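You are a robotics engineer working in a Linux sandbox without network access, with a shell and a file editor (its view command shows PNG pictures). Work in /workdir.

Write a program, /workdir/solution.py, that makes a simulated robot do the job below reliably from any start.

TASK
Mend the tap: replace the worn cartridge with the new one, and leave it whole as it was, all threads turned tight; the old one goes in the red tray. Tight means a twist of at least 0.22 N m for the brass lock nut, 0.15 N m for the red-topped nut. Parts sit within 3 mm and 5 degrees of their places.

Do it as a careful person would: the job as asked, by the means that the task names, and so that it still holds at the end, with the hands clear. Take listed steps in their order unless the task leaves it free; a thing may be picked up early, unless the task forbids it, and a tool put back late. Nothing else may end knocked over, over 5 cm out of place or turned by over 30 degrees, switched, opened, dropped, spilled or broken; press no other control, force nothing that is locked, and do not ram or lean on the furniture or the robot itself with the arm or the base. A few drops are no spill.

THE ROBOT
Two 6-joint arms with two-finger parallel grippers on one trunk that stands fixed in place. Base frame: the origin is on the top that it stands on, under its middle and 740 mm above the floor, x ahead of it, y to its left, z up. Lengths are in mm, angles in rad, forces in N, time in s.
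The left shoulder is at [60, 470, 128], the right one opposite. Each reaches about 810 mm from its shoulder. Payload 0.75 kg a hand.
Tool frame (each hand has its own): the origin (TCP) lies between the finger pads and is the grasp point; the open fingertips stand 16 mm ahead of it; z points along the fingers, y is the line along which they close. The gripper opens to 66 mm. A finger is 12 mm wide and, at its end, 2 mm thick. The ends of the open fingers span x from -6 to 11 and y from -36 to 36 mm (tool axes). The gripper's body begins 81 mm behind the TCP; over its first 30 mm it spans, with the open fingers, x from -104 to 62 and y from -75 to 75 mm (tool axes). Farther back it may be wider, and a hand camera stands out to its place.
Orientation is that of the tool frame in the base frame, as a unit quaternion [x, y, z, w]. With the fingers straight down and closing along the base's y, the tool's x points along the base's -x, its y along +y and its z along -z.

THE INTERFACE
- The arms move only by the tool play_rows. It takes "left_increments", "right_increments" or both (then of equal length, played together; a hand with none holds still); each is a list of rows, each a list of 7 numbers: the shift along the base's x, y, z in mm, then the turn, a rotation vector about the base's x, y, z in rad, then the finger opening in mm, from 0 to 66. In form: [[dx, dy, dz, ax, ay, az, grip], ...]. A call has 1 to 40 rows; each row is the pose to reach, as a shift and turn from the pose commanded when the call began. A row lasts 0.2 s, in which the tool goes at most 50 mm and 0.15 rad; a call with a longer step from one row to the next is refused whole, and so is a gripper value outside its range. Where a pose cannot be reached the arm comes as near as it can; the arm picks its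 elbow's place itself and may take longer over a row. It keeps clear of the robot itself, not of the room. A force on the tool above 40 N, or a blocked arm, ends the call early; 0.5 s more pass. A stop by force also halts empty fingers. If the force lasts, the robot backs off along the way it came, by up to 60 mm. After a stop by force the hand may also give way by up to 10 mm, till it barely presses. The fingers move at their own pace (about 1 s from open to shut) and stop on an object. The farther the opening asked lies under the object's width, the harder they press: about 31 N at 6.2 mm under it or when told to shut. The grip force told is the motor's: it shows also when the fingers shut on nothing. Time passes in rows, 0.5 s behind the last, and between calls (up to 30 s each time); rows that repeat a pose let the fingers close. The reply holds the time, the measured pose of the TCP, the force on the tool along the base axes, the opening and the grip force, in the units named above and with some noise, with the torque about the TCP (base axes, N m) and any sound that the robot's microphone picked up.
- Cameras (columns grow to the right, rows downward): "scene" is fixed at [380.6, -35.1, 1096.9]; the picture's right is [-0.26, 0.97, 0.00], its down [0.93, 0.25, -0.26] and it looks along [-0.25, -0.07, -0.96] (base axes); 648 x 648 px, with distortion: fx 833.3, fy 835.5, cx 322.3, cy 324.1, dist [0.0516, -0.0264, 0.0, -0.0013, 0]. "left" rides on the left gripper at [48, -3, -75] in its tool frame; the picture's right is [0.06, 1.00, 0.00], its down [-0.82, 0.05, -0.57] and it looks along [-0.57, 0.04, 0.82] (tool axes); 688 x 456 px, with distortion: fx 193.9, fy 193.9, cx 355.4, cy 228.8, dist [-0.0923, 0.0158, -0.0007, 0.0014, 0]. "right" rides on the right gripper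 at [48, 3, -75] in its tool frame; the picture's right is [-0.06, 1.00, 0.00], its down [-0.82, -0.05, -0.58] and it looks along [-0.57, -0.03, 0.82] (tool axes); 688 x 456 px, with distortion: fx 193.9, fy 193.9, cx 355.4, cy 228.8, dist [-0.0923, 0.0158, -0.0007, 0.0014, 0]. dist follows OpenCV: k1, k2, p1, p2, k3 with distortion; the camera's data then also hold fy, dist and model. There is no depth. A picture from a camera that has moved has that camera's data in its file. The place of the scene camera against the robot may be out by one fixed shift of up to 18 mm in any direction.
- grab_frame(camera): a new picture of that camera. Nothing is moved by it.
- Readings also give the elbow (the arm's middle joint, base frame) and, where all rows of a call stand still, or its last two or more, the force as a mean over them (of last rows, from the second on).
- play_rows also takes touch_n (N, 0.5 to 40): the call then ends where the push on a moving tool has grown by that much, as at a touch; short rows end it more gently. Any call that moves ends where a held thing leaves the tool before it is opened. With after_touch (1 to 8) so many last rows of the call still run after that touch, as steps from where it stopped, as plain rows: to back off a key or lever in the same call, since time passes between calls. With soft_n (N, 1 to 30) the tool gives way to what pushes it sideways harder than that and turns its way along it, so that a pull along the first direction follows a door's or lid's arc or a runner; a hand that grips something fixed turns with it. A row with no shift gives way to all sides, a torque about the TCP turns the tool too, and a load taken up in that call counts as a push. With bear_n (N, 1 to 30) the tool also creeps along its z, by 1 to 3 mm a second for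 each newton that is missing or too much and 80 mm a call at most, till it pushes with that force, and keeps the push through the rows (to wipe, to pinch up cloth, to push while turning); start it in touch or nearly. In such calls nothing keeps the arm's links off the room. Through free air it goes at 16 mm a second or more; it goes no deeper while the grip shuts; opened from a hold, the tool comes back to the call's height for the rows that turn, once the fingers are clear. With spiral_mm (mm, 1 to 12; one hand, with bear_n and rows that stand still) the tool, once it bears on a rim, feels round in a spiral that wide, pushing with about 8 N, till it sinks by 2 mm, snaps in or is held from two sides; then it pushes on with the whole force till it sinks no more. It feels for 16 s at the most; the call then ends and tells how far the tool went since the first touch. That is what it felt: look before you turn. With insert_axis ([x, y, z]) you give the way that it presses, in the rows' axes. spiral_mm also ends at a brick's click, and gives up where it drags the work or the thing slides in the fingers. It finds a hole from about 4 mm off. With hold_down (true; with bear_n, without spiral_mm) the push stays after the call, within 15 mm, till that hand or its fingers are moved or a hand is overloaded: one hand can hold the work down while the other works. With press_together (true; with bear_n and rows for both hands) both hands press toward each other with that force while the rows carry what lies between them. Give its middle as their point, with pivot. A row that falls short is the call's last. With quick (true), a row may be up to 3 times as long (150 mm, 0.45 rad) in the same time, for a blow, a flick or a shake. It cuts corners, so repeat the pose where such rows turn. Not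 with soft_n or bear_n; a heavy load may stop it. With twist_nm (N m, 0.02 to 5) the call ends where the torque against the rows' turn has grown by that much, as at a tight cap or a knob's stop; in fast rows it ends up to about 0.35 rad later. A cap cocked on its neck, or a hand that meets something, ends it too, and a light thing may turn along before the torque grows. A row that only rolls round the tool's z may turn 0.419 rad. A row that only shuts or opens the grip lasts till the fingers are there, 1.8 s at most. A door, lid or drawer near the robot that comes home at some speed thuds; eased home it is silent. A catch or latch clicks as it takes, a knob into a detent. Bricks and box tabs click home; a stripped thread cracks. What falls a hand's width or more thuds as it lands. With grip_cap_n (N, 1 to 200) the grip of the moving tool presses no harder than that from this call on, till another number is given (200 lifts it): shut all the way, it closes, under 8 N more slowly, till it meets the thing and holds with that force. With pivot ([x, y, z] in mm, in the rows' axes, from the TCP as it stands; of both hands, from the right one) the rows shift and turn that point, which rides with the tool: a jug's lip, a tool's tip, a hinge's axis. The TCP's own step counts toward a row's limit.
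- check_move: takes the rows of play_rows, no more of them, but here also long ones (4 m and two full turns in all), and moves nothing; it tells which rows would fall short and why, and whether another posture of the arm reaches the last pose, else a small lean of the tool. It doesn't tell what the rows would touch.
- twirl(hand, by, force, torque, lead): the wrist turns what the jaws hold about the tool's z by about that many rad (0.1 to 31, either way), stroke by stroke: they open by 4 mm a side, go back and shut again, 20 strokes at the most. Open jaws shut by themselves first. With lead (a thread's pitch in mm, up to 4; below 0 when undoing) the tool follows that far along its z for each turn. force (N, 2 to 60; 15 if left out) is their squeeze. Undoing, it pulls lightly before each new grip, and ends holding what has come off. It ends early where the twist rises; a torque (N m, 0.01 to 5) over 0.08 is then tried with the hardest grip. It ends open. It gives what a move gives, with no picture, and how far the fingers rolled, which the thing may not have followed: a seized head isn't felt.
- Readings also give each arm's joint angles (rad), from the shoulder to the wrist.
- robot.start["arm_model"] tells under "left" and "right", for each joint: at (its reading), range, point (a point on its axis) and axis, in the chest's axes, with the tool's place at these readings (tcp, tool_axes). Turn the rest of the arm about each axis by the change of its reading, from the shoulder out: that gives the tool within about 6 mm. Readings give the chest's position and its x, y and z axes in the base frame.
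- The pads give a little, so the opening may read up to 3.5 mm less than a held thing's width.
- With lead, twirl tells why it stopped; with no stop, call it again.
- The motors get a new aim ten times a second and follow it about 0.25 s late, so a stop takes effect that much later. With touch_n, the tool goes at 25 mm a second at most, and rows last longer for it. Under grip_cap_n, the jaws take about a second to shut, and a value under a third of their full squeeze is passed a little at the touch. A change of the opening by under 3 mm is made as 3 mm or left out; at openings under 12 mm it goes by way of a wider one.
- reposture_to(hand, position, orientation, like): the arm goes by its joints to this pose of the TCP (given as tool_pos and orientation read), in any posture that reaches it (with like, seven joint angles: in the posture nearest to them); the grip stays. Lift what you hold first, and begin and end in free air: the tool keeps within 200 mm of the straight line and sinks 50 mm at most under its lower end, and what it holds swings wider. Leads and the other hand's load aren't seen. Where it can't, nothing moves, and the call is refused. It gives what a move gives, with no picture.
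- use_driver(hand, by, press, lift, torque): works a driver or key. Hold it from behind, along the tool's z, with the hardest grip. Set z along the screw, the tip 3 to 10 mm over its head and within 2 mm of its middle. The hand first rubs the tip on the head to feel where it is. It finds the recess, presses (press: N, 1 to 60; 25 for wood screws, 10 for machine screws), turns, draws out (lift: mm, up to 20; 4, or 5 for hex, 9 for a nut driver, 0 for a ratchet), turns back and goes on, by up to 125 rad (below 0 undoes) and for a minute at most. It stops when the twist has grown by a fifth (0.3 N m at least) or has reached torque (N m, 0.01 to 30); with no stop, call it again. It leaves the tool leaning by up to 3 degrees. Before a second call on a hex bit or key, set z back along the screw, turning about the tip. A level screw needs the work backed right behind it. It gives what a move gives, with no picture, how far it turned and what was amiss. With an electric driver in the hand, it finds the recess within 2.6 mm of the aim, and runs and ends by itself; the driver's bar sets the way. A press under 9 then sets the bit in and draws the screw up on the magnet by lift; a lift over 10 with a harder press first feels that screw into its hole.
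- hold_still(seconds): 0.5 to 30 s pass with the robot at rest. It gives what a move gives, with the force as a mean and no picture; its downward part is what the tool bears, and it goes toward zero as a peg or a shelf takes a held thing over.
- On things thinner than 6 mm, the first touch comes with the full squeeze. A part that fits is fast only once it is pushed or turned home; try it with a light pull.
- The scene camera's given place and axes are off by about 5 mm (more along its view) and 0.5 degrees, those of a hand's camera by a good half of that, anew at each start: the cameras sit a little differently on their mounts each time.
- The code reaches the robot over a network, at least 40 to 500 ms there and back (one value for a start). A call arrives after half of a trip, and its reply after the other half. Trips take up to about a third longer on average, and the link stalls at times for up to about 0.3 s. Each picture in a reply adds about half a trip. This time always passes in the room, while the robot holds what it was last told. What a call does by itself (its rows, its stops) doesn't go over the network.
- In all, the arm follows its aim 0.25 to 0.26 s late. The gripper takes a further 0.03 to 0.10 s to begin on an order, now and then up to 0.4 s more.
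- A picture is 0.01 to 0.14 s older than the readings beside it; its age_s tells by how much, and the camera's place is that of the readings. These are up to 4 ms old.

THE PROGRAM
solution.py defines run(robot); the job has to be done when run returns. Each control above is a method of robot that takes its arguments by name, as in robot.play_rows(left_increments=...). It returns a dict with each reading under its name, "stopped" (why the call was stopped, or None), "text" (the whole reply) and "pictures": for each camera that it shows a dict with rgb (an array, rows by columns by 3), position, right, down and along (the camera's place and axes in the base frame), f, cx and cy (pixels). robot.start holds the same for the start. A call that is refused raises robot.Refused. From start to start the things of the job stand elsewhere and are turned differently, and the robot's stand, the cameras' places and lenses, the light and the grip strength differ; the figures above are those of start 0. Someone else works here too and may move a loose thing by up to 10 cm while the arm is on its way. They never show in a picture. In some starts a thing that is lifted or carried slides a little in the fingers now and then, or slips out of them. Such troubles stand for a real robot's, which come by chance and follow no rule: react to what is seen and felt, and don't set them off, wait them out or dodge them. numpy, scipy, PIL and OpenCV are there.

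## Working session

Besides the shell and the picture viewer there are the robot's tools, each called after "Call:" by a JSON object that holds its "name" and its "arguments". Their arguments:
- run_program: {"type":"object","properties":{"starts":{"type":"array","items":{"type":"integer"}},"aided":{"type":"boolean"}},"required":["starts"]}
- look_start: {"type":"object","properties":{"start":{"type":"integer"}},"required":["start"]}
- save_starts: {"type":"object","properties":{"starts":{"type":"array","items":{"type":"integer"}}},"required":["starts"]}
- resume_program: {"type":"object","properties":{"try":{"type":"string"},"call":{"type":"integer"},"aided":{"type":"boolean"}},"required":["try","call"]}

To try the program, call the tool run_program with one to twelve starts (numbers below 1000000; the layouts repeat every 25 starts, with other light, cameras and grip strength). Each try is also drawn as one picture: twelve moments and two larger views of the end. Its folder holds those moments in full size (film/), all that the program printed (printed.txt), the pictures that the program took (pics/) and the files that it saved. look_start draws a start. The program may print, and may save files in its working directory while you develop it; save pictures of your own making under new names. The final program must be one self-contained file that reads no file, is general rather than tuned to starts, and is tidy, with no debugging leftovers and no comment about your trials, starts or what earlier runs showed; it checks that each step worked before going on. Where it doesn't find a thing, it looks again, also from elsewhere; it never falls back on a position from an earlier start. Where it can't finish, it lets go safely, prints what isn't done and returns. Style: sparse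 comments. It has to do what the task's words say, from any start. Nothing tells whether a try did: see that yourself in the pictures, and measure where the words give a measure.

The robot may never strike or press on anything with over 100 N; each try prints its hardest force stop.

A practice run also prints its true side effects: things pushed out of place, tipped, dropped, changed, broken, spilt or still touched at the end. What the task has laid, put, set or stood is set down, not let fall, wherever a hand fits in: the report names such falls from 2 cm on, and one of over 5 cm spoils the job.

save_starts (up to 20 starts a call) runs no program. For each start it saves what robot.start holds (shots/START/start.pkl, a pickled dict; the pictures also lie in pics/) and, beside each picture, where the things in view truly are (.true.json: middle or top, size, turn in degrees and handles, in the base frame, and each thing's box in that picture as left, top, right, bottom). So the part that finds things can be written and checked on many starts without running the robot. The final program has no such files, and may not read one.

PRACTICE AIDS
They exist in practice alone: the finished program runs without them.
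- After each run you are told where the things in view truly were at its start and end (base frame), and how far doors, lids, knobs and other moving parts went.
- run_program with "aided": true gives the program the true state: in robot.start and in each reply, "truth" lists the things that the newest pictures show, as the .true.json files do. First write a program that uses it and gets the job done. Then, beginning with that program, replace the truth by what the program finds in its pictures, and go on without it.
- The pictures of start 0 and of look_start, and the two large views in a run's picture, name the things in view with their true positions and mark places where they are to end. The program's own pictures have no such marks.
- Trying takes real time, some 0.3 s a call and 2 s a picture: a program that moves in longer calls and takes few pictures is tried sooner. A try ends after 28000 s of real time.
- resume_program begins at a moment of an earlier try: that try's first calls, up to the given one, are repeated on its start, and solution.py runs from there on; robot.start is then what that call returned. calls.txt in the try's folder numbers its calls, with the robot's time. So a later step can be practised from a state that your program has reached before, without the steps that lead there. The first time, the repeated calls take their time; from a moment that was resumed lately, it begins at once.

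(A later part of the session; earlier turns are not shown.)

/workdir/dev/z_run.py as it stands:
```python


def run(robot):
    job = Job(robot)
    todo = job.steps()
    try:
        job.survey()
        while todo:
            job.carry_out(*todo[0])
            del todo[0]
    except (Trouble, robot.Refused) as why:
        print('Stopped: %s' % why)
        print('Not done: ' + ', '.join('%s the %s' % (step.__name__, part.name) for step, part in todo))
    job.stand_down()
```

```bash
cd /workdir; wc -l dev/p*.py dev/z_run.py; cat dev/p0_const.py dev/p4_arm.py
```

```text
   35 dev/p0_const.py
   73 dev/p1_kin.py
   62 dev/p2_cam.py
   69 dev/p3_edges.py
  110 dev/p3b_shapes.py
   54 dev/p3c_search.py
  261 dev/p4_arm.py
  130 dev/p5_parts.py
  320 dev/p6_bench.py
  443 dev/p7_job.py
   14 dev/z_run.py
 1571 total
"""Replaces the tap's cartridge: strips the tap, swaps the cartridge and builds the tap up again."""
from itertools import product

import cv2
import numpy as np
from scipy import ndimage as ndi
from scipy.optimize import least_squares
from scipy.spatial.transform import Rotation as Rot

SIDE = {'right': 1.0, 'left': -1.0}
UP = np.array([0.0, 0.0, 1.0])
TOOL_LENGTH = 199.7
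WRIST_REACH = 592.0
STIFFNESS = np.array([70.0, 160.0, 165.0, 80.0, 75.0, 21.0])
LAG = np.array([[-0.39, -1.85, -1.55, -0.09, -0.12, -0.13], [0.39, 1.1, 1.2, 0.09, 0.12, 0.13]]) / STIFFNESS

TABLE = np.array([114.0, 134.0, 156.0])
PLATE = (49.5, 64.5, 13.5)
RED_RIM = (11.75, 165.3)
STEM_TOP = 164.0
CELL = 5.0
PIVOT = np.array([2.0, 0.0, 10.0])
BACKDROP = -190.0


class Trouble(Exception):
    """A step failed and the job cannot go on."""


class Mishap(Trouble):
    """Something went wrong that a fresh look and another try may mend."""


class Slipped(Mishap):
    """A held part has left its place between the fingers."""


def sag(q):
    """How far gravity pulls the joints past their command."""
    forearm = np.sin(q[1] + q[2])
    return np.array([0, 0.009 * forearm + 0.012 * np.sin(q[1] + 0.2), 0.011 * forearm, 0, 0, 0])


class Arm:
    """One arm, worked in the tap's frame (origin on the table under its axis).

    cal holds the tap's place and turn, the joints' reading errors and the camera's mounting error.
    """

    JOINTS = [0, 1, 3, 4, 5, 6]
    SPREAD = np.r_[30, 30, 8, 0.1, 0.005, [0.035] * 5, 3, 3, 3, [0.005] * 3]

    def __init__(self, robot, hand):
        self.robot, self.hand = robot, hand
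        self.limits = np.array(robot.start['arm_model'][hand]['range'])[self.JOINTS].T
        self.expect(np.zeros(3), 0.0)
        self.read(robot.start)
        self.aim = self.felt_aim()
        self.grip = 66.0
        self.holds, self.gap, self.view = None, 0.0, None
        self.trim = 1.0
        s = SIDE[hand]
        self.mount = np.array([47.6, 2.9 * s, -75.1]), Rot.from_matrix(
            [[-0.06 * s, -0.8168, -0.5738], [0.9982, -0.0493 * s, -0.0343 * s], [0, -0.5749, 0.8182]]).as_matrix()

    def expect(self, place, turn):
        """Begins a calibration from a guess of the tap's place and turn in the base frame."""
        self.prior = np.r_[place, turn, np.zeros(12)]
        self.cal = self.prior.copy()
        self.sightings = []

    def joints_at(self, p, R, guess):
        q = ik(self.hand, p, R, guess[5])
        return guess if q is None or abs(q - guess).max() > 0.1 else q

    def read(self, reply):
        h = self.hand
        told = np.array(reply[h + '_joint angles'])[self.JOINTS]
        self.q = self.joints_at(np.array(reply[h + '_tool_pos']), Rot.from_quat(reply[h + '_orientation']).as_matrix(), told)
        self.opening = reply[h + '_opening']
        steady = h + '_mean force' in reply and not reply.get('stopped')
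        self.force = np.array(reply[h + ('_mean force' if steady else '_ft_force')])
        self.torque = np.array(reply[h + '_ft_torque'])
        self.reply = reply

    def tool(self, q=None, cal=None):
        cal = self.cal if cal is None else cal
        p, R = fk(self.hand, (self.q if q is None else q) + cal[4:10])
        back = rz(-cal[3])
        return back @ (p - cal[:3]), back @ R

    def place(self):
        return self.tool()[0]

    def ahead(self):
        """The yaw at which the hand faces the way the robot does."""
        return -self.cal[3]

    def yaw(self, R=None):
        R = self.tool()[1] if R is None else R
        return self.ahead() + wrap(heading(R) - self.ahead())

    def eye(self, cal=None):
        cal = self.cal if cal is None else cal
        return self.mount[0] + cal[10:13], rotm(cal[13:]) @ self.mount[1]

    def camera(self, q, cal=None):
        (p, R), (e, E) = self.tool(q, cal), self.eye(cal)
        return p + R @ e, R @ E

    def from_base(self, p):
        return (np.asarray(p, float) - self.cal[:3]) @ rz(self.cal[3])

    def to_base(self, p):
        return rz(self.cal[3]) @ p + self.cal[:3]

    def solve(self, p, R):
        q = ik(self.hand, self.to_base(p), rz(self.cal[3]) @ R)
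        return None if q is None else q - self.cal[4:10]

    def can_take(self, p, R):
        q = self.solve(p, R)
        return q is not None and q[4] > 0.45 and bool(np.all((q > self.limits[0] + 0.12) & (q < self.limits[1] - 0.12)))

    def ceiling(self, p):
        """The greatest height that the downward hand reaches over p."""
        out, foot = self.from_base(shoulder(self.hand)), p[:2]
        spare = WRIST_REACH ** 2 - ((foot - out[:2]) ** 2).sum()
        return out[2] - TOOL_LENGTH + np.sqrt(max(spare, 0))

    def within_reach(self, p):
        """p, or the nearest place at its height that the downward hand reaches."""
        out = self.from_base(shoulder(self.hand))
        most = np.sqrt((WRIST_REACH - 1) ** 2 - (p[2] + TOOL_LENGTH - out[2]) ** 2)
        away = (p - out)[:2]
        return np.r_[out[:2] + away * min(1, most / np.linalg.norm(away)), p[2]]

    def felt_aim(self):
        """The joints' command as the motors' effort shows it."""
        _, _, axes, points = chain(self.hand, self.q)
        effort = np.r_[np.cross(axes[:3], points[3] - points[:3]) @ self.force / 1000, axes[3:] @ self.torque]
        return self.q - sag(self.q) - effort / STIFFNESS

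    def led(self, path):
        """Commands for a path of joint angles, each ahead by the lag that friction will cause."""
        lead = np.clip(self.aim + sag(self.q) - self.q, *LAG)
        last, aims = self.q.copy(), []
        for q in path:
            moves = abs(q - last) > 4e-4
            lead = np.where(moves, np.where(q > last, LAG[1], LAG[0]), lead)
            last = np.where(moves, q, last)
            aims.append(q - sag(q) + lead)
        return aims

    def send(self, aims, grip=None, rest=2, free=False, **options):
        """Plays joint commands. In free air the motors' effort corrects the running account of the command."""
        self.grip = self.grip if grip is None else grip
        p0, R0 = fk(self.hand, self.aim)
        poses = [fk(self.hand, aim) for aim in aims + aims[-1:] * rest]
        rows = [[float(v) for v in (*(p - p0), *rotv(R @ R0.T), self.grip)] for p, R in poses]
        try:
            self.read(self.robot.play_rows(**{self.hand + '_increments': rows}, **options))
        except self.robot.Refused as why:
            self.aim = self.felt_aim()
            raise Mishap('a move of the %s arm was refused: %s' % (self.hand, why))
        trust = 1.0 if self.reply['stopped'] or 'out of reach' in self.reply['text'] else 0.5 * free
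        self.aim = aims[-1] + trust * (self.felt_aim() - aims[-1])
        if self.holds and self.opening < self.gap - 4:
            slipped, self.holds = self.holds, None
            raise Slipped('the %s slipped in the fingers' % slipped.name)
        return self.reply['stopped']

    def play(self, path, grip=None, rest=2, **options):
        return self.send(self.led(path), grip, rest, **options)

    def fingers(self, grip):
        self.send([self.aim], grip, rest=1)

    def slack(self):
        """Takes the load off the joints where they stand."""
        self.send([self.q - sag(self.q) + LAG.mean(0)], rest=1)

    def release(self, grip):
        self.slack()
        self.holds = None
        self.fingers(min(max(grip, self.opening + 8), 66))

    def roll(self, by, **options):
        """Turns the hand about its axis, anticlockwise as seen from above."""
        by *= -SIDE[self.hand]
        n = int(np.ceil(abs(by) / 0.38))
        start = np.r_[self.aim[:5], self.q[5] + LAG[int(by > 0), 5]]
        return self.send([start + np.r_[0, 0, 0, 0, 0, by * (k + 1) / n] for k in range(n)], rest=1, **options)

    def bear(self, q, force):
        """Presses straight down with this force from the posture q."""
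        effort = -force * jacobian(self.hand, q)[2] / 1000
        aim = q - sag(q) + effort / STIFFNESS + np.where(abs(effort) > 0.3, np.where(effort > 0, LAG[1], LAG[0]), 0)
        self.send([(self.aim + aim) / 2, aim])

    def line(self, p, R, speed, ease=True):
        p0, R0 = self.tool()
        swing = self.yaw(R) - self.yaw()
        lean = rotv(R @ (rz(swing) @ R0).T)
        n = max(np.linalg.norm(p - p0) / (0.2 * speed), (abs(swing) + np.linalg.norm(lean)) / 0.125) * (1.5 if ease else 1)
        t = np.linspace(0, 1, int(n) + 2)[1:]
        path = [self.solve(p0 + (p - p0) * s, rotm(lean * s) @ rz(swing * s) @ R0) for s in (t * t * (3 - 2 * t) if ease else t)]
        if any(q is None for q in path):
            raise Trouble('a pose is out of reach of the %s arm' % self.hand)
        return path

    def move(self, p, R=None, speed=170.0, grip=None, tol=None, free=True):
        """Straight move; with tol, nudges until the tool is that near."""
        p, R = np.asarray(p, float), self.tool()[1] if R is None else R
        path = self.line(p, R, speed)
        for k in range(0, len(path), 36):
            if self.play(path[k:k + 36], grip, free=free):
                raise Mishap('the %s arm was stopped: %s' % (self.hand, self.reply['stopped']))
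        if np.linalg.norm(self.place() - p) > 18:
            raise Mishap('the %s arm fell short of its aim' % self.hand)
        if tol:
            self.settle(p, R, tol)

    def settle(self, p, R, tol):
        goal = self.solve(p, R)
        for _ in range(3):
            now, Rn = self.tool()
            if np.linalg.norm((now - p) * [1, 1, 0.7]) < tol and np.linalg.norm(rotv(Rn @ R.T)) < 0.015 * tol:
                break
            self.play([self.q + (goal - self.q) * 0.5, goal], free=True)

    def lower(self, p, R, step, steer=True):
        """Goes down to p in steps; False if something holds the tool back. Steering trims the hand's drift to the shoulder."""
        top = self.place()[2]
        out = (p - self.from_base(shoulder(self.hand)))[:2]
        out /= np.linalg.norm(out)
        for z in np.linspace(top, p[2], int(np.ceil(max(top - p[2] - 1, 0) / step)) + 1)[1:]:
            self.play(self.line(np.r_[p[:2] + self.trim * out, z], R, 30, ease=False), rest=1)
            lag = self.place()[2] - z
            if self.reply['stopped'] or lag > 6 or self.force[2] > (6.5 if lag > 3 else 12.5):
                return False
            self.trim = np.clip(self.trim + 0.35 * steer * (p - self.place())[:2] @ out, -2.5, 3.5)
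        return True

    def look(self):
        view = View(self.robot.grab_frame(camera=self.hand)['pictures'][self.hand])
        R = view.pose[1] @ self.mount[1].T
        view.q = self.joints_at(view.pose[0] - R @ self.mount[0], R, self.q)
        view.opening = self.opening
        view.pose = self.camera(view.q)
        self.view = view
        return view

    def misfit(self, cal):
        out = [(cal - self.prior) / self.SPREAD]
        for view, of_fingers, P, uv, n in self.sightings:
            pose = self.eye(cal) if of_fingers else self.camera(view.q, cal)
            out.append(((view.project(P, pose) - uv) * n).sum(1) / (0.6 if of_fingers else 0.4))
        return np.concatenate(out)

    def refit(self):
        self.cal = least_squares(self.misfit, self.cal, loss='soft_l1', x_scale=self.SPREAD, max_nfev=15).x

    def sight_fingers(self, view):
        """Adds the fingertips in a picture to the calibration."""
        P, T, finger = finger_outline(view.opening)
        uv = view.project(P, self.eye())
        t = view.project(P + 0.05 * T, self.eye()) - uv
        n = np.c_[-t[:, 1], t[:, 0]] * finger[:, None]
        n /= np.linalg.norm(n, axis=1)[:, None]
        dark = -view.rgb.mean(2)
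        for s in (1, -1):
            uv[finger == s] += best_shift(view, uv[finger == s], n[finger == s], 22, dark)
        found, uv = find_edges(view, uv, n, 3, finger_step)
        self.sightings.append((view, True, P[found], uv[found], n[found]))
        self.refit()

    def sight_tap(self, view):
        """Adds the plate's outline and the red nut's rim in a picture to the calibration; False if they don't fit."""
        outlines = [(plate_outline(), plate_step, view.rgb[..., 0]), (ring(*RED_RIM), red_step, view.rgb[..., 0] - view.rgb[..., 1])]
        known, before = len(self.sightings), self.cal
        for search, reach in ((25, 6), (6, 4), (0, 2)):
            del self.sightings[known:]
            for (P, out), step, signal in outlines:
                uv, n = normals(view, self.camera(view.q), P, out)
                if search:
                    uv += best_shift(view, uv, n, search, signal)
                found, uv = find_edges(view, uv, n, reach, step)
                self.sightings.append((view, False, P[found], uv[found], n[found]))
            self.refit()
        view.pose = self.camera(view.q)
        if sum((abs(((view.project(P) - uv) * n).sum(1)) < 0.7).sum() for _, _, P, uv, n in self.sightings[known:]) > 35:
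            return True
        del self.sightings[known:]
        self.cal = before
        return False
```

```bash
cd /workdir; cat dev/p5_parts.py dev/p6_bench.py
```

```text
class Thread:
    """run: the turn from the first bite to the seat; stiffness: N m a rad once seated; tight and aim: twists."""

    def __init__(self, run, rise, stiffness, tight, aim):
        self.run, self.rise, self.stiffness, self.tight, self.aim = run, rise, stiffness, tight, aim


class Rest:
    """A way for a part to rest, with its top leaning by tilt towards x; the origin is on the ground under its middle.

    A leaning hand grips it at hold up its axis, with a gap within widths.
    To turn the part towards upright, the hand goes from the first tilt of stroke to the second.
    """

    def __init__(self, part, tilt, marks=None, ground='ground', hold=None, widths=None, stroke=(0.66, -0.82)):
        self.tilt, self.stroke = tilt, stroke
        level = tilt in (0, np.pi)
        self.period = part.period if level else 2 * np.pi
        self.R = ry(tilt) @ rz(0 if level else (part.period or 0) / 2)
        self.middle = min(19, part.hang - 10, part.shape.height - 12 if tilt == np.pi else 99)
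        self.widths = widths or ((part.shape.height - 1 if tilt == np.pi / 2 else part.width) - 2.6, part.width + 2.6)
        body = part.shape.elements[:, :3] @ self.R.T - self.middle * self.R[:, 2]
        self.height, self.top = -body[:, 2].min(), np.ptp(body[:, 2])
        self.foot = self.height * UP - self.middle * self.R[:, 2]
        self.hold = self.foot + (hold or self.middle) * self.R[:, 2]
        self.radius = np.linalg.norm(body[:, :2], axis=1).max()
        out = ring(1, 0, 12)[1]
        rim = body[(body @ out.T).argmax(0)] * [1, 1, 0] + 9 * out
        self.marks = [(colour, P @ self.R.T + self.foot) for colour, P in marks or part.marks] + [(ground, rim)]

    def pose(self, at, turn):
        return at + rz(turn) @ self.foot, rz(turn) @ self.R

    def gripped_from(self, at, turn, yaw, tilt):
        """The place of a leaning hand that grips it."""
        return at + rz(turn) @ self.hold - down(yaw, tilt) @ PIVOT


class Part:
    """A part of the tap, and where it was last seen or left.

    seat is the height of its foot on the tap and entry that at which it begins to engage;
    hang is the TCP's height over its foot in a grip, and width the fingers' gap on it.
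    While it is held, a hand tilted by lean sets it down in its rest, with its top pointing swing from the hand's yaw.
    missed holds the places at which, and the orientations in which, the hand has failed to take it.
    """

    def __init__(self, name, shape, marks, seat, entry, hang, width, thread=None, period=None):
        self.name, self.shape, self.marks = name, shape, marks
        self.seat, self.entry, self.hang, self.width, self.thread, self.period = seat, entry, hang, width, thread, period
        self.clear = STEM_TOP if seat + shape.height != STEM_TOP else entry
        self.upright = self.rest = Rest(self, 0)
        self.toppled = [Rest(self, np.pi / 2), Rest(self, np.pi)]
        self.radius = self.upright.radius
        self.at, self.turn = seat * UP, 0.0
        self.axis, self.home_turn = np.zeros(3), 0.0
        self.on_tap = True
        self.held, self.lean, self.swing = None, 0.0, 0.0
        self.missed = []

    @property
    def opening(self):
        return min(self.rest.widths[1] + 13.4, 66)

    def body(self):
        """Points of the held part, in the frame of the upright hand at yaw 0."""
        return self.shape.elements[:, :3] @ self.held[1].T + self.held[0]

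    def hanging(self):
        return -self.body()[:, 2].min()

    def ready(self):
        """Whether it is held as the tap needs it."""
        return self.rest is self.upright and not self.lean

    def failed_grips(self):
        return [R for at, R in self.missed if np.linalg.norm(at - self.at) < 25]

    def column(self):
        return [*self.at[:2], self.rest.radius, self.at[2] + self.rest.top]


def tap_parts():
    """The red nut, handle, dome, lock nut, worn cartridge and new cartridge."""
    def band(radius, z):
        return ring(radius, z, 12)[0]

    stem = ('brass', np.array([[0, 0, z] for z in (42, 46, 56, 68, 80.0)]))
    cartridge = Shape([(0, 0), (15.75, 0), (15.9, 29.5), (10.65, 29.51), (10.65, 38.5), (6.65, 38.51), (6.65, 48.7),
                       (3.78, 48.71), (3.78, 88), (0, 88)])
    cross = Shape([(4.35, 8), (4.35, 0), (10.8, 0), (16.4, 6), (17.6, 23.2), (14.2, 28), (4.35, 28), (4.35, 20)], (1, 2, 4, 5, 6),
                  (17, [(4, 17.5), (4.001, 21.5), (5.8, 25.2), (5.8, 27.9), (4, 28.8), (0, 29.1)]))
    cap = Shape([(4, 8), (4, 0), (12, 0), (12, 12.9), (8, 15.5), (0, 16.5)], (1, 3))
    bell = Shape([(12.2, 37.5), (12.3, 37.5), (24.5, 32), (25.5, 0), (28, 0), (28.2, 18), (26.5, 36.7), (23.3, 39.2),
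                  (12.25, 41.8), (12.25, 37.5)], (1, 3, 6, 8))
    sleeve = Shape([(11.9, 26), (12, 26), (20.5, 26), (20.5, 0), (23.5, 0), (23.5, 28.9), (11.95, 28.9), (11.95, 26)], (1, 3, 5, 6))
    red = Part('red-topped nut', cap, [('red', band(8, 14.5))], 152, STEM_TOP, 21.8, 23.5, Thread(18.9, 2.4, 0.74, 0.15, 0.22))
    handle = Part('cross handle', cross, [('other', band(10, 28)), ('brass', ring(25, 18, 4)[0])],
                  124, STEM_TOP, 27.5, 33.1, period=np.pi / 2)
    dome = Part('dome cover', bell, [('brass', np.vstack([band(23, 38), band(24, 8)])), ('other', band(25, 36))], 79, 111, 29.4, 55.2)
    lock = Part('lock nut', sleeve, [('brass', band(20, 29))], 81, 93, 28, 46.5, Thread(19.1, 4.4, 2.6, 0.22, 0.36))
    worn = Part('worn cartridge', cartridge, [('brass', band(11, 20)), stem], 76, 92, 39, 30.5)
    new = Part('new cartridge', cartridge, [('blue', band(11, 15)), stem], 76, 92, 39, 30.5)

    red.upright = red.rest = Rest(red, 0, ground='pale')
    red.toppled = [Rest(red, np.pi / 2, [('brass', band(7, 6)), ('red', np.array([[-4, y, 15] for y in (-5, 0, 5)]))]),
                   Rest(red, np.pi, [('brass', band(8, 1))])]
    handle.toppled = [Rest(handle, 0.82, widths=(30, 44), stroke=(0.66, -0.16)),
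                      Rest(handle, np.pi, hold=9, widths=(27, 44), stroke=(0.78, -1.0))]
    for part in worn, new:
        part.toppled = [Rest(part, np.pi / 2, hold=64, widths=(4.5, 14))]
    return red, handle, dome, lock, worn, new


def clearance(p, yaw, opening, columns, load=None, tilt=0.0):
    """The least gap between the hand at p and upright columns (x, y, radius, top)."""
    half = opening / 2
    slabs = [[-12, 12, half + 12, -20], [-15, 15, half + 23, -2], [-18, 18, half + 35, 18], [-24, 24, 76, 40], [-65, -40, 12, 65],
             [-32, 32, 76, 72], [0, 115, 27, 81], [-32, 32, 76, 110], [-32, 32, 45, 150], [-32, 32, 45, 200]]
    if load:
        low, high = load.body().min(0), load.body().max(0)
        slabs.append([low[0], high[0], high[1], low[2]])
    back, front, side, level = np.array(slabs, float).T[:, :, None]
    c, s = np.cos(tilt), np.sin(tilt)
    back, front, bottom = c * back + s * level, c * front + s * level, c * level - np.maximum(s * back, s * front)
    x, y = ((columns[:, :2] - p[:2]) @ rz(yaw)[:2, :2]).T
    beside = np.hypot(np.maximum(0, np.maximum(back - x, x - front)), np.maximum(0, abs(y) - side)) - columns[:, 2]
    return np.maximum(beside, p[2] + bottom - columns[:, 3]).min()


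class Bench:
    """What is known of the table top, and how the hands get about on it."""

    def __init__(self, robot):
        self.robot = robot
        self.arms = [Arm(robot, hand) for hand in SIDE]
        self.main, self.busy = self.arms[0], None
        self.parts = tap_parts()
        self.red, self.handle, self.dome, self.lock, self.worn, self.new = self.parts
        self.new.on_tap, self.new.at = False, None
        self.tray, self.tray_turn = None, 0.0
        self.cells = lattice(np.zeros(3), 480, CELL)
        self.bare = np.zeros(self.cells.shape[:2], bool)

    def columns(self, arm, but=None):
        """Everything that stands on the table, as (x, y, radius, top)."""
        robot = [(0, 0, 50, 45), (0, 0, 42, 110)] + [(-0.27 * rise, 0, 20, 160 + rise) for rise in range(0, 300, 50)]
        robot += [(*shoulder(hand)[:2], *size) for hand in SIDE for size in ((115, 25), (80, 230))]
        out = [[*np.mean([a.from_base((x, y, 0))[:2] for a in self.arms], 0), radius, top] for x, y, radius, top in robot]
        out += [[0, 0, 22, 92], [0, 76, 14, 6], [0, -76, 14, 6]] + [[x, 0, 12, 62] for x in range(30, 120, 17)]
        out += [[x, y, 36, 14] for x, y, _ in corners(22, 37, 0)]
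        out += [part.column() for part in self.parts if part.at is not None and part is not but and part is not arm.holds]
        if self.tray is not None:
            walls = [rz(self.tray_turn + k * np.pi / 2) @ [68, y, 0] for k in range(4) for y in np.linspace(-68, 68, 12)[1:]]
            out += [[*(self.tray + p)[:2], 8, 30] for p in walls]
        return np.array(out, float)

    def yaws(self, arm, p, opening, options=None, but=None):
        """Yaws for the hand at p and its clearance at each, -inf out of reach; things right under it don't count."""
        columns = self.columns(arm, but)
        columns = columns[np.linalg.norm(columns[:, :2] - p[:2], axis=1) > 35]
        options = arm.ahead() + np.arange(-21, 22) / 10 if options is None else np.asarray(options)
        able = [abs(yaw - arm.ahead()) < 2.15 and arm.can_take(p, down(yaw)) for yaw in options]
        return options, np.where(able, [clearance(p, yaw, opening, columns) for yaw in options], -np.inf)

    def best_yaw(self, arm, p, opening, wish=None, options=None, but=None):
        options, gaps = self.yaws(arm, p, opening, options, but)
        if gaps.max() == -np.inf:
            raise Trouble('a place is out of reach of the %s arm' % arm.hand)
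        return options[np.argmax(np.minimum(gaps, 22) - 5 * abs(options - (arm.ahead() if wish is None else wish)))]

    def way_in(self, arm, p, yaw, tilt):
        """The places, high up and a step back, by which a leaning hand comes to p."""
        back = p - 70 * down(yaw, tilt)[:, 2]
        return np.r_[back[:2], min(190, arm.ceiling(back))], back

    def leeway(self, arm, part, spot, turn, yaw, tilt):
        """The clearance of a hand that leans to grip the part at spot, and of its way in; -inf out of reach."""
        p = part.rest.gripped_from(spot, turn, yaw, tilt)
        high, back = self.way_in(arm, p, yaw, tilt)
        poses = (p, tilt), (back, tilt), (high, tilt), (high, tilt / 2), (high, 0)
        if high[2] < 125 or abs(yaw - arm.ahead()) > 3 or not all(arm.can_take(q, down(yaw, t)) for q, t in poses):
            return -np.inf
        if arm.to_base(back - TOOL_LENGTH * down(yaw, tilt)[:, 2])[0] < BACKDROP:
            return -np.inf
        columns = self.columns(arm, part)
        return min(clearance(q, yaw, part.opening, columns[columns[:, 3] > spot[2] + 2], tilt=t) for q, t in poses)

    def landing(self, arm, part, spot):
        """The clearance and the best yaw for setting the held part down at spot; a toppled one had best be fit to be turned there."""
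        if part.ready():
            p = spot + part.hang * UP
            gap = self.yaws(arm, p, part.opening, but=part)[1].max()
            return gap, self.best_yaw(arm, p, part.opening) if gap > 0 else None
        found = []
        for yaw in arm.ahead() + np.arange(-11, 12) / 4:
            gap = self.leeway(arm, part, spot, yaw + part.swing, yaw, part.lean)
            for slip in (-0.2, 0.2) if part.rest.tilt and gap > 0 else ():
                turn = arm.ahead() + wrap(yaw + part.swing + slip - arm.ahead())
                gap = min(gap, max(self.leeway(arm, part, spot, turn, turn, part.rest.stroke[0]), 6))
            found.append((gap, yaw))
        return max(found, key=lambda f: min(f[0], 25) - 3 * abs(f[1] - arm.ahead()))

    def arc(self, arm, p, opening):
        """The range of yaw through which the hand can turn at p."""
        options, gaps = self.yaws(arm, p, opening)
        for room in (18, 14, 10, 7):
            runs, _ = ndi.label(gaps >= min(room, gaps.max() - 10))
            free = options[runs == np.bincount(runs)[1:].argmax() + 1]
            if np.ptp(free) > 1.45:
                break
        middle = np.clip(arm.ahead(), min(free[0] + 1.6, free.mean()), max(free[-1] - 1.6, free.mean()))
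        return max(free[0], middle - 1.6), min(free[-1], middle + 1.6)

    def travel(self, arm, p, yaw, grip=None):
        """Up, across by a clear way and down to p."""
        if self.busy not in (None, arm):
            self.park(self.busy)
        self.busy = arm
        start, first, columns = arm.place(), arm.yaw(), self.columns(arm)
        low = max(start[2], p[2], 102 + (arm.holds.hanging() if arm.holds else 20))
        home = arm.from_base(shoulder(arm.hand)) - (start + p) / 2
        detours = [0 * UP, rz(arm.ahead()) @ [90, 0, 0]] + [home * [far, far, 0] / np.linalg.norm(home) for far in (90, 180)]
        best = -np.inf, None
        for detour in detours:
            for level in np.arange(low, max(low + 1, 250), 15):
                way = [start, (start + p) / 2 + detour, p] if detour.any() else [start, p]
                way = np.array([[*w[:2], min(level, arm.ceiling(w))] for w in way])
                along = np.linspace(0, len(way) - 1, 25)
                path = np.array([np.interp(along, range(len(way)), c) for c in way.T]).T
                gap = min(clearance(w, a, 66, columns, arm.holds) for w, a in zip(path, np.linspace(first, yaw, 25)))
                if min(gap, 9) > best[0] + 0.5:
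                    best = min(gap, 9), way
        way = best[1]
        if way[0][2] > start[2] + 2:
            arm.move(way[0], down(first))
        for w, a in zip(way[1:], np.linspace(first, yaw, len(way))[1:]):
            arm.move(w, down(a), grip=grip)
        if way[-1][2] > p[2] + 2:
            arm.move(p, down(yaw))

    def approach(self, arm, p, yaw, tilt, grip=None):
        """Brings the hand to p; a leaning one comes in along its own axis."""
        if not tilt:
            return self.travel(arm, p, yaw, grip)
        high, back = self.way_in(arm, p, yaw, tilt)
        self.travel(arm, high, yaw, grip)
        for place in high, back, p:
            arm.move(place, down(yaw, tilt), 120)

    def rise(self, arm):
        """Draws the hand back and up, and sets it upright."""
        p, R = arm.tool()
        if R[2, 2] > -0.97 and p[2] < 70:
            arm.move(p - 70 * R[:, 2], speed=100)
            p = arm.place()
        high = np.r_[p[:2], max(p[2], min(195, arm.ceiling(p)))]
        arm.move(high, speed=100)
        if R[2, 2] > -0.97:
            arm.move(high, down(arm.yaw()))

    def park(self, arm):
        self.busy = None
        self.travel(arm, arm.from_base(shoulder(arm.hand) + [240, 30 * SIDE[arm.hand], 130]), arm.ahead())
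        self.busy = None

    def look_from(self, arm, p, yaw, grip=None):
        p = arm.within_reach(p)
        self.travel(arm, p, self.best_yaw(arm, p, 66, yaw), grip)
        return arm.look()

    def find_tap(self):
        """A rough place and turn of the tap in the base frame, with the arms out of the way."""
        for arm in self.arms:
            arm.move(shoulder(arm.hand) + [240, 30 * SIDE[arm.hand], 170], down(0))
        middle = np.array([100.0, 0, 0])
        found = spot_tap(View(self.robot.grab_frame(camera='scene')['pictures']['scene']), middle, 400, [RED_MARK])
        for arm, x, y in [(arm, x, y) for arm in self.arms for x, y in ((150, 60), (150, 200), (280, 120))]:
            if not found:
                arm.move([x, -y * SIDE[arm.hand], 290], down(0))
                found = spot_tap(arm.look(), middle, 400)
                arm.move(shoulder(arm.hand) + [240, 30 * SIDE[arm.hand], 170], down(0))
        if not found:
            raise Trouble('the tap was not found')
        return found

    def calibrate(self, arm):
        """Measures the arm against the tap from several sides; returns the pictures."""
        side, views = SIDE[arm.hand], []

        def vantage(forward, outward, z, yaw):
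            p = rz(arm.ahead()) @ [forward, -side * outward, z]
            return self.look_from(arm, p, arm.ahead() + side * yaw, 66)

        for pose in ((40, 60, 270, 0), (40, 30, 250, 0.5), (80, 110, 260, 0), (20, 0, 240, 0)):
            view = vantage(*pose)
            found = spot_tap(view, np.zeros(3), 140)
            if found:
                arm.expect(arm.to_base(found[0]) * [1, 1, 0], wrap(arm.cal[3] + found[1]))
                arm.sight_fingers(view)
                if arm.sight_tap(view):
                    views.append(view)
                    break
        else:
            raise Trouble('the %s hand did not find the tap' % arm.hand)
        poses = [(-10, 180, 230, 0.2), (130, 160, 220, 0), (70, 0, 230, 0), (0, 0, 212, 1.4), (0, 0, 202, -0.9)]
        for pose in poses if arm.ceiling(np.zeros(3)) > 210 else poses[:-1]:
            views.append(vantage(*pose))
            arm.sight_fingers(views[-1])
            arm.sight_tap(views[-1])
        if len(arm.sightings) < len(views) + 2 * 3:
            raise Trouble('the %s hand saw too little of the tap' % arm.hand)
        for view in views:
            view.pose = arm.camera(view.q)
        return views

    def survey(self):
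        place, turn = self.find_tap()
        for arm in self.arms:
            arm.expect(place, turn)
        views = [view for arm in sorted(self.arms, key=lambda arm: arm.ceiling(np.zeros(3))) for view in self.calibrate(arm)]
        for view in views:
            self.bare |= view.shows('table', self.cells)
        turns = [self.handle.turn for view in views[-3:] if self.see_on_tap(view, self.handle, self.handle.seat)]
        self.handle.home_turn = np.median(turns or [0.0])
        self.see_tray(views)
        self.see(views, self.new)
        if self.tray is None:
            self.search(self.see_tray, 'red tray')
        self.main = max(self.arms, key=lambda arm: (
            min(arm.ceiling(np.zeros(3)), 250), np.linalg.norm(arm.from_base(shoulder(arm.hand)) - self.tray)))

    def see_tray(self, views):
        """Fits the tray's square to the cells that look red both at the table's height and at the rim's."""
        red, table = (np.array([[view.shows(colour, self.cells + z * UP) for z in (0, 30)] for view in views]) for colour in ('red', 'table'))
        votes = np.sign(red.all(1).sum(0) - table.any(1).sum(0)).astype(float)
        best = 330,
        for turn in turns_in(np.pi / 2, 0.08):
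            out = abs(lattice(0 * UP, 120, CELL) @ rz(turn)).max(2)
            score = cv2.filter2D(votes, -1, np.clip((70 - out) / 2.5, -1, 1) * (out < 85), borderType=cv2.BORDER_CONSTANT)
            if score.max() > best[0]:
                best = score.max(), self.cells[score > score.max() - 8].mean(0) + 4 * UP, turn
        log('   tray', *[np.round(b, 2) for b in best])
        if best[1:]:
            self.tray, self.tray_turn = best[1:]
        return bool(best[1:])

    def within_tray(self, P):
        return self.tray is not None and abs((P - self.tray) @ rz(self.tray_turn))[..., :2].max(-1) < 67

    def grounded(self, P):
        """These places, at the height of the table, the plate or the tray's floor."""
        on_plate = (abs(P[..., :2]) < PLATE[:2]).all(-1)
        return P * [1, 1, 0] + np.where(on_plate, PLATE[2], 4.0 * self.within_tray(P))[..., None] * UP

    def hidden(self, part, p, eye):
        """Whether the tap or another part stands at p or between p and the eye."""
        columns = np.array([[0, 0, 22, 92]] + [other.column() for other in self.parts if other is not part and other.at is not None])
        ray = np.linspace(p, eye, 40)[:, None]
        return ((np.linalg.norm(ray[..., :2] - columns[:, :2], axis=2) < columns[:, 2]) & (ray[..., 2] < columns[:, 3])).any()

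    def sightings(self, view, part, rest, places):
        """Where the part may lie in this way, as (score, place, turn)."""
        spread = [4, 4, 0.3, 1e-3, 1e-3, 0.15 if rest.period else 1e-3]
        shifts = lattice(0 * UP, part.radius / 2, 1.2).reshape(-1, 3)
        starts = [(part.at, part.turn)] if rest is part.rest and part.at is not None and not part.on_tap else []
        for near, _, _ in guesses(view, rest.marks, places, rest.period):
            if self.main.to_base(near)[0] > BACKDROP and not self.hidden(part, near + rest.height * UP, view.pose[0]):
                tries = [(*align(view, part.shape, *rest.pose(near, turn), shifts), turn) for turn in turns_in(rest.period)]
                starts += [(near + shift, turn) for _, shift, turn in sorted(tries, key=lambda t: -t[0])[:3]]
        for near, turn in starts:
            p, R, share = fit_shape(view, part.shape, *rest.pose(self.grounded(near), turn), spread, (5, 3, 2, 1.5))
            turn = heading(R @ rest.R.T)
            at = p - rz(turn) @ rest.foot
            yield share * likeness(view, rest.marks, at[None], rz(turn))[0] ** 0.5, at, turn

    def see(self, views, part, middle=np.zeros(3), half=450):
        """Looks for a part on the table round middle, and notes where it is and how it rests; a near tie goes to what was known."""
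        places, best = self.grounded(lattice(middle, half, 1.5 if half < 50 else 4)), (0.42,)
        for view, rest in product(views, [part.upright] + part.toppled):
            for score, at, turn in self.sightings(view, part, rest, places):
                swing = wrap(turn - part.turn, rest.period) if rest.period else 0
                score *= 1.06 if rest is part.rest and abs(swing) < 0.8 else 1
                if score > best[0]:
                    best = score, at, rest, part.turn + swing
        log('   see', part.name, '%.2f' % best[0], *([best[1].round(1), 'tilt %.2f turn %.2f' % (best[2].tilt, best[3])] if best[1:] else []))
        if best[1:]:
            (part.at, part.rest, part.turn), part.on_tap = best[1:], False
        return bool(best[1:])

    def see_on_tap(self, view, part, highest):
        """Looks for a part on the tap's axis, from its seat up to this height, and notes where it is."""
        spread = [1.2, 1.2, 2, 1e-3, 1e-3, 0.1 if part.period else 1e-3]
        fits = [fit_shape(view, part.shape, part.axis + z * UP, rz(turn), spread)
                for z in np.arange(part.seat, max(highest, part.seat) + 1, 4) for turn in turns_in(part.period)]
        likes = [likeness(view, part.marks, p[None], R)[0] for p, R, _ in fits]
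        like, (p, R, share) = max(zip(likes, fits), key=lambda f: f[1][2] * min(f[0], 0.7) ** 0.5 * (1 - 0.015 * abs(f[1][0][2] - part.seat)))
        log('   on tap', part.name, p.round(1), 'yaw %.2f share %.2f like %.2f' % (heading(R), share, like))
        if share * like ** 0.5 < 0.39:
            return False
        part.at, part.rest, part.turn, part.on_tap = p, part.upright, heading(R), True
        return True

    def see_cocked(self, view, part):
        """Looks for a cartridge that leans in the tap's mouth, and notes how it rests there."""
        fits = [fit_shape(view, part.shape, rz(turn) @ [7 - 16 * tilt, 0, 79 + 13 * tilt], rz(turn) @ ry(tilt), [2, 2, 2, 0.1, 0.1, 1e-3])
                for tilt in (0.25, 0.45, 0.65, 0.85) for turn in turns_in(2 * np.pi)]
        scores = [share * likeness(view, part.marks, p[None], R)[0] ** 0.5 for p, R, share in fits]
        p, R, _ = fits[np.argmax(scores)]
        log('   cocked', part.name, p.round(1), R[:, 2].round(2), '%.2f' % max(scores))
        if max(scores) < 0.36:
            return False
        part.rest, part.turn = Rest(part, np.arccos(R[2, 2])), np.arctan2(R[1, 2], R[0, 2])
        part.at = p - rz(part.turn) @ part.rest.foot
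        return True

    def search(self, spot, name):
        """Looks round with both hands until spot finds the thing in a picture."""
        for arm in sorted(self.arms, key=lambda arm: arm is not self.busy):
            side = SIDE[arm.hand]
            for x, y, yaw in ((170, 170, 0), (60, 190, 0.4), (260, 60, 0), (250, 280, 0), (-20, 260, 0), (200, 0, 1.2)):
                p = arm.from_base([x, -side * y, 220])
                if spot([self.look_from(arm, p, arm.ahead() + side * yaw, None if arm.holds else 66)]):
                    return
            if arm.holds:
                break
        raise Trouble('the %s was not found' % name)

    def free_spot(self, part, arms):
        """Bare table near the tap that all these arms reach, with room for the hand.

        The strip that both arms reach is spared for passing parts from one to the other.
        """
        room = ndi.distance_transform_edt(self.bare)[::2, ::2].ravel() * CELL
        cells = self.cells[::2, ::2].reshape(-1, 3)
        columns = self.columns(arms[0], part)
        gap = (np.linalg.norm(cells[:, None, :2] - columns[:, :2], axis=2) - columns[:, 2]).min(1)
        far = {arm: np.linalg.norm((cells - arm.from_base(shoulder(arm.hand)))[:, :2], axis=1) for arm in self.arms}
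        cost = np.linalg.norm(cells, axis=1) + 4 * np.maximum(70 - room, 0) + 4 * np.maximum(70 - gap, 0) + np.maximum(cells[:, 0], 0)
        cost += 2 * sum(np.clip(610 - far[arm], 0, 60) for arm in self.arms if arm not in arms)
        cost += 200 * sum(np.linalg.norm(cells - at, axis=1) < 50 for at, _ in part.missed)
        reached = np.all([(far[arm] > 220) & (far[arm] < 545) for arm in arms], 0)
        for margin in (18, 8, 4):
            fit = np.flatnonzero(reached & (np.minimum(room + 6, gap) > part.radius + margin))
            for k in fit[np.argsort(cost[fit])][:150]:
                if all(self.landing(arm, part, cells[k])[0] > margin for arm in arms):
                    return cells[k]
        raise Trouble('no room on the table for the %s' % part.name)
```

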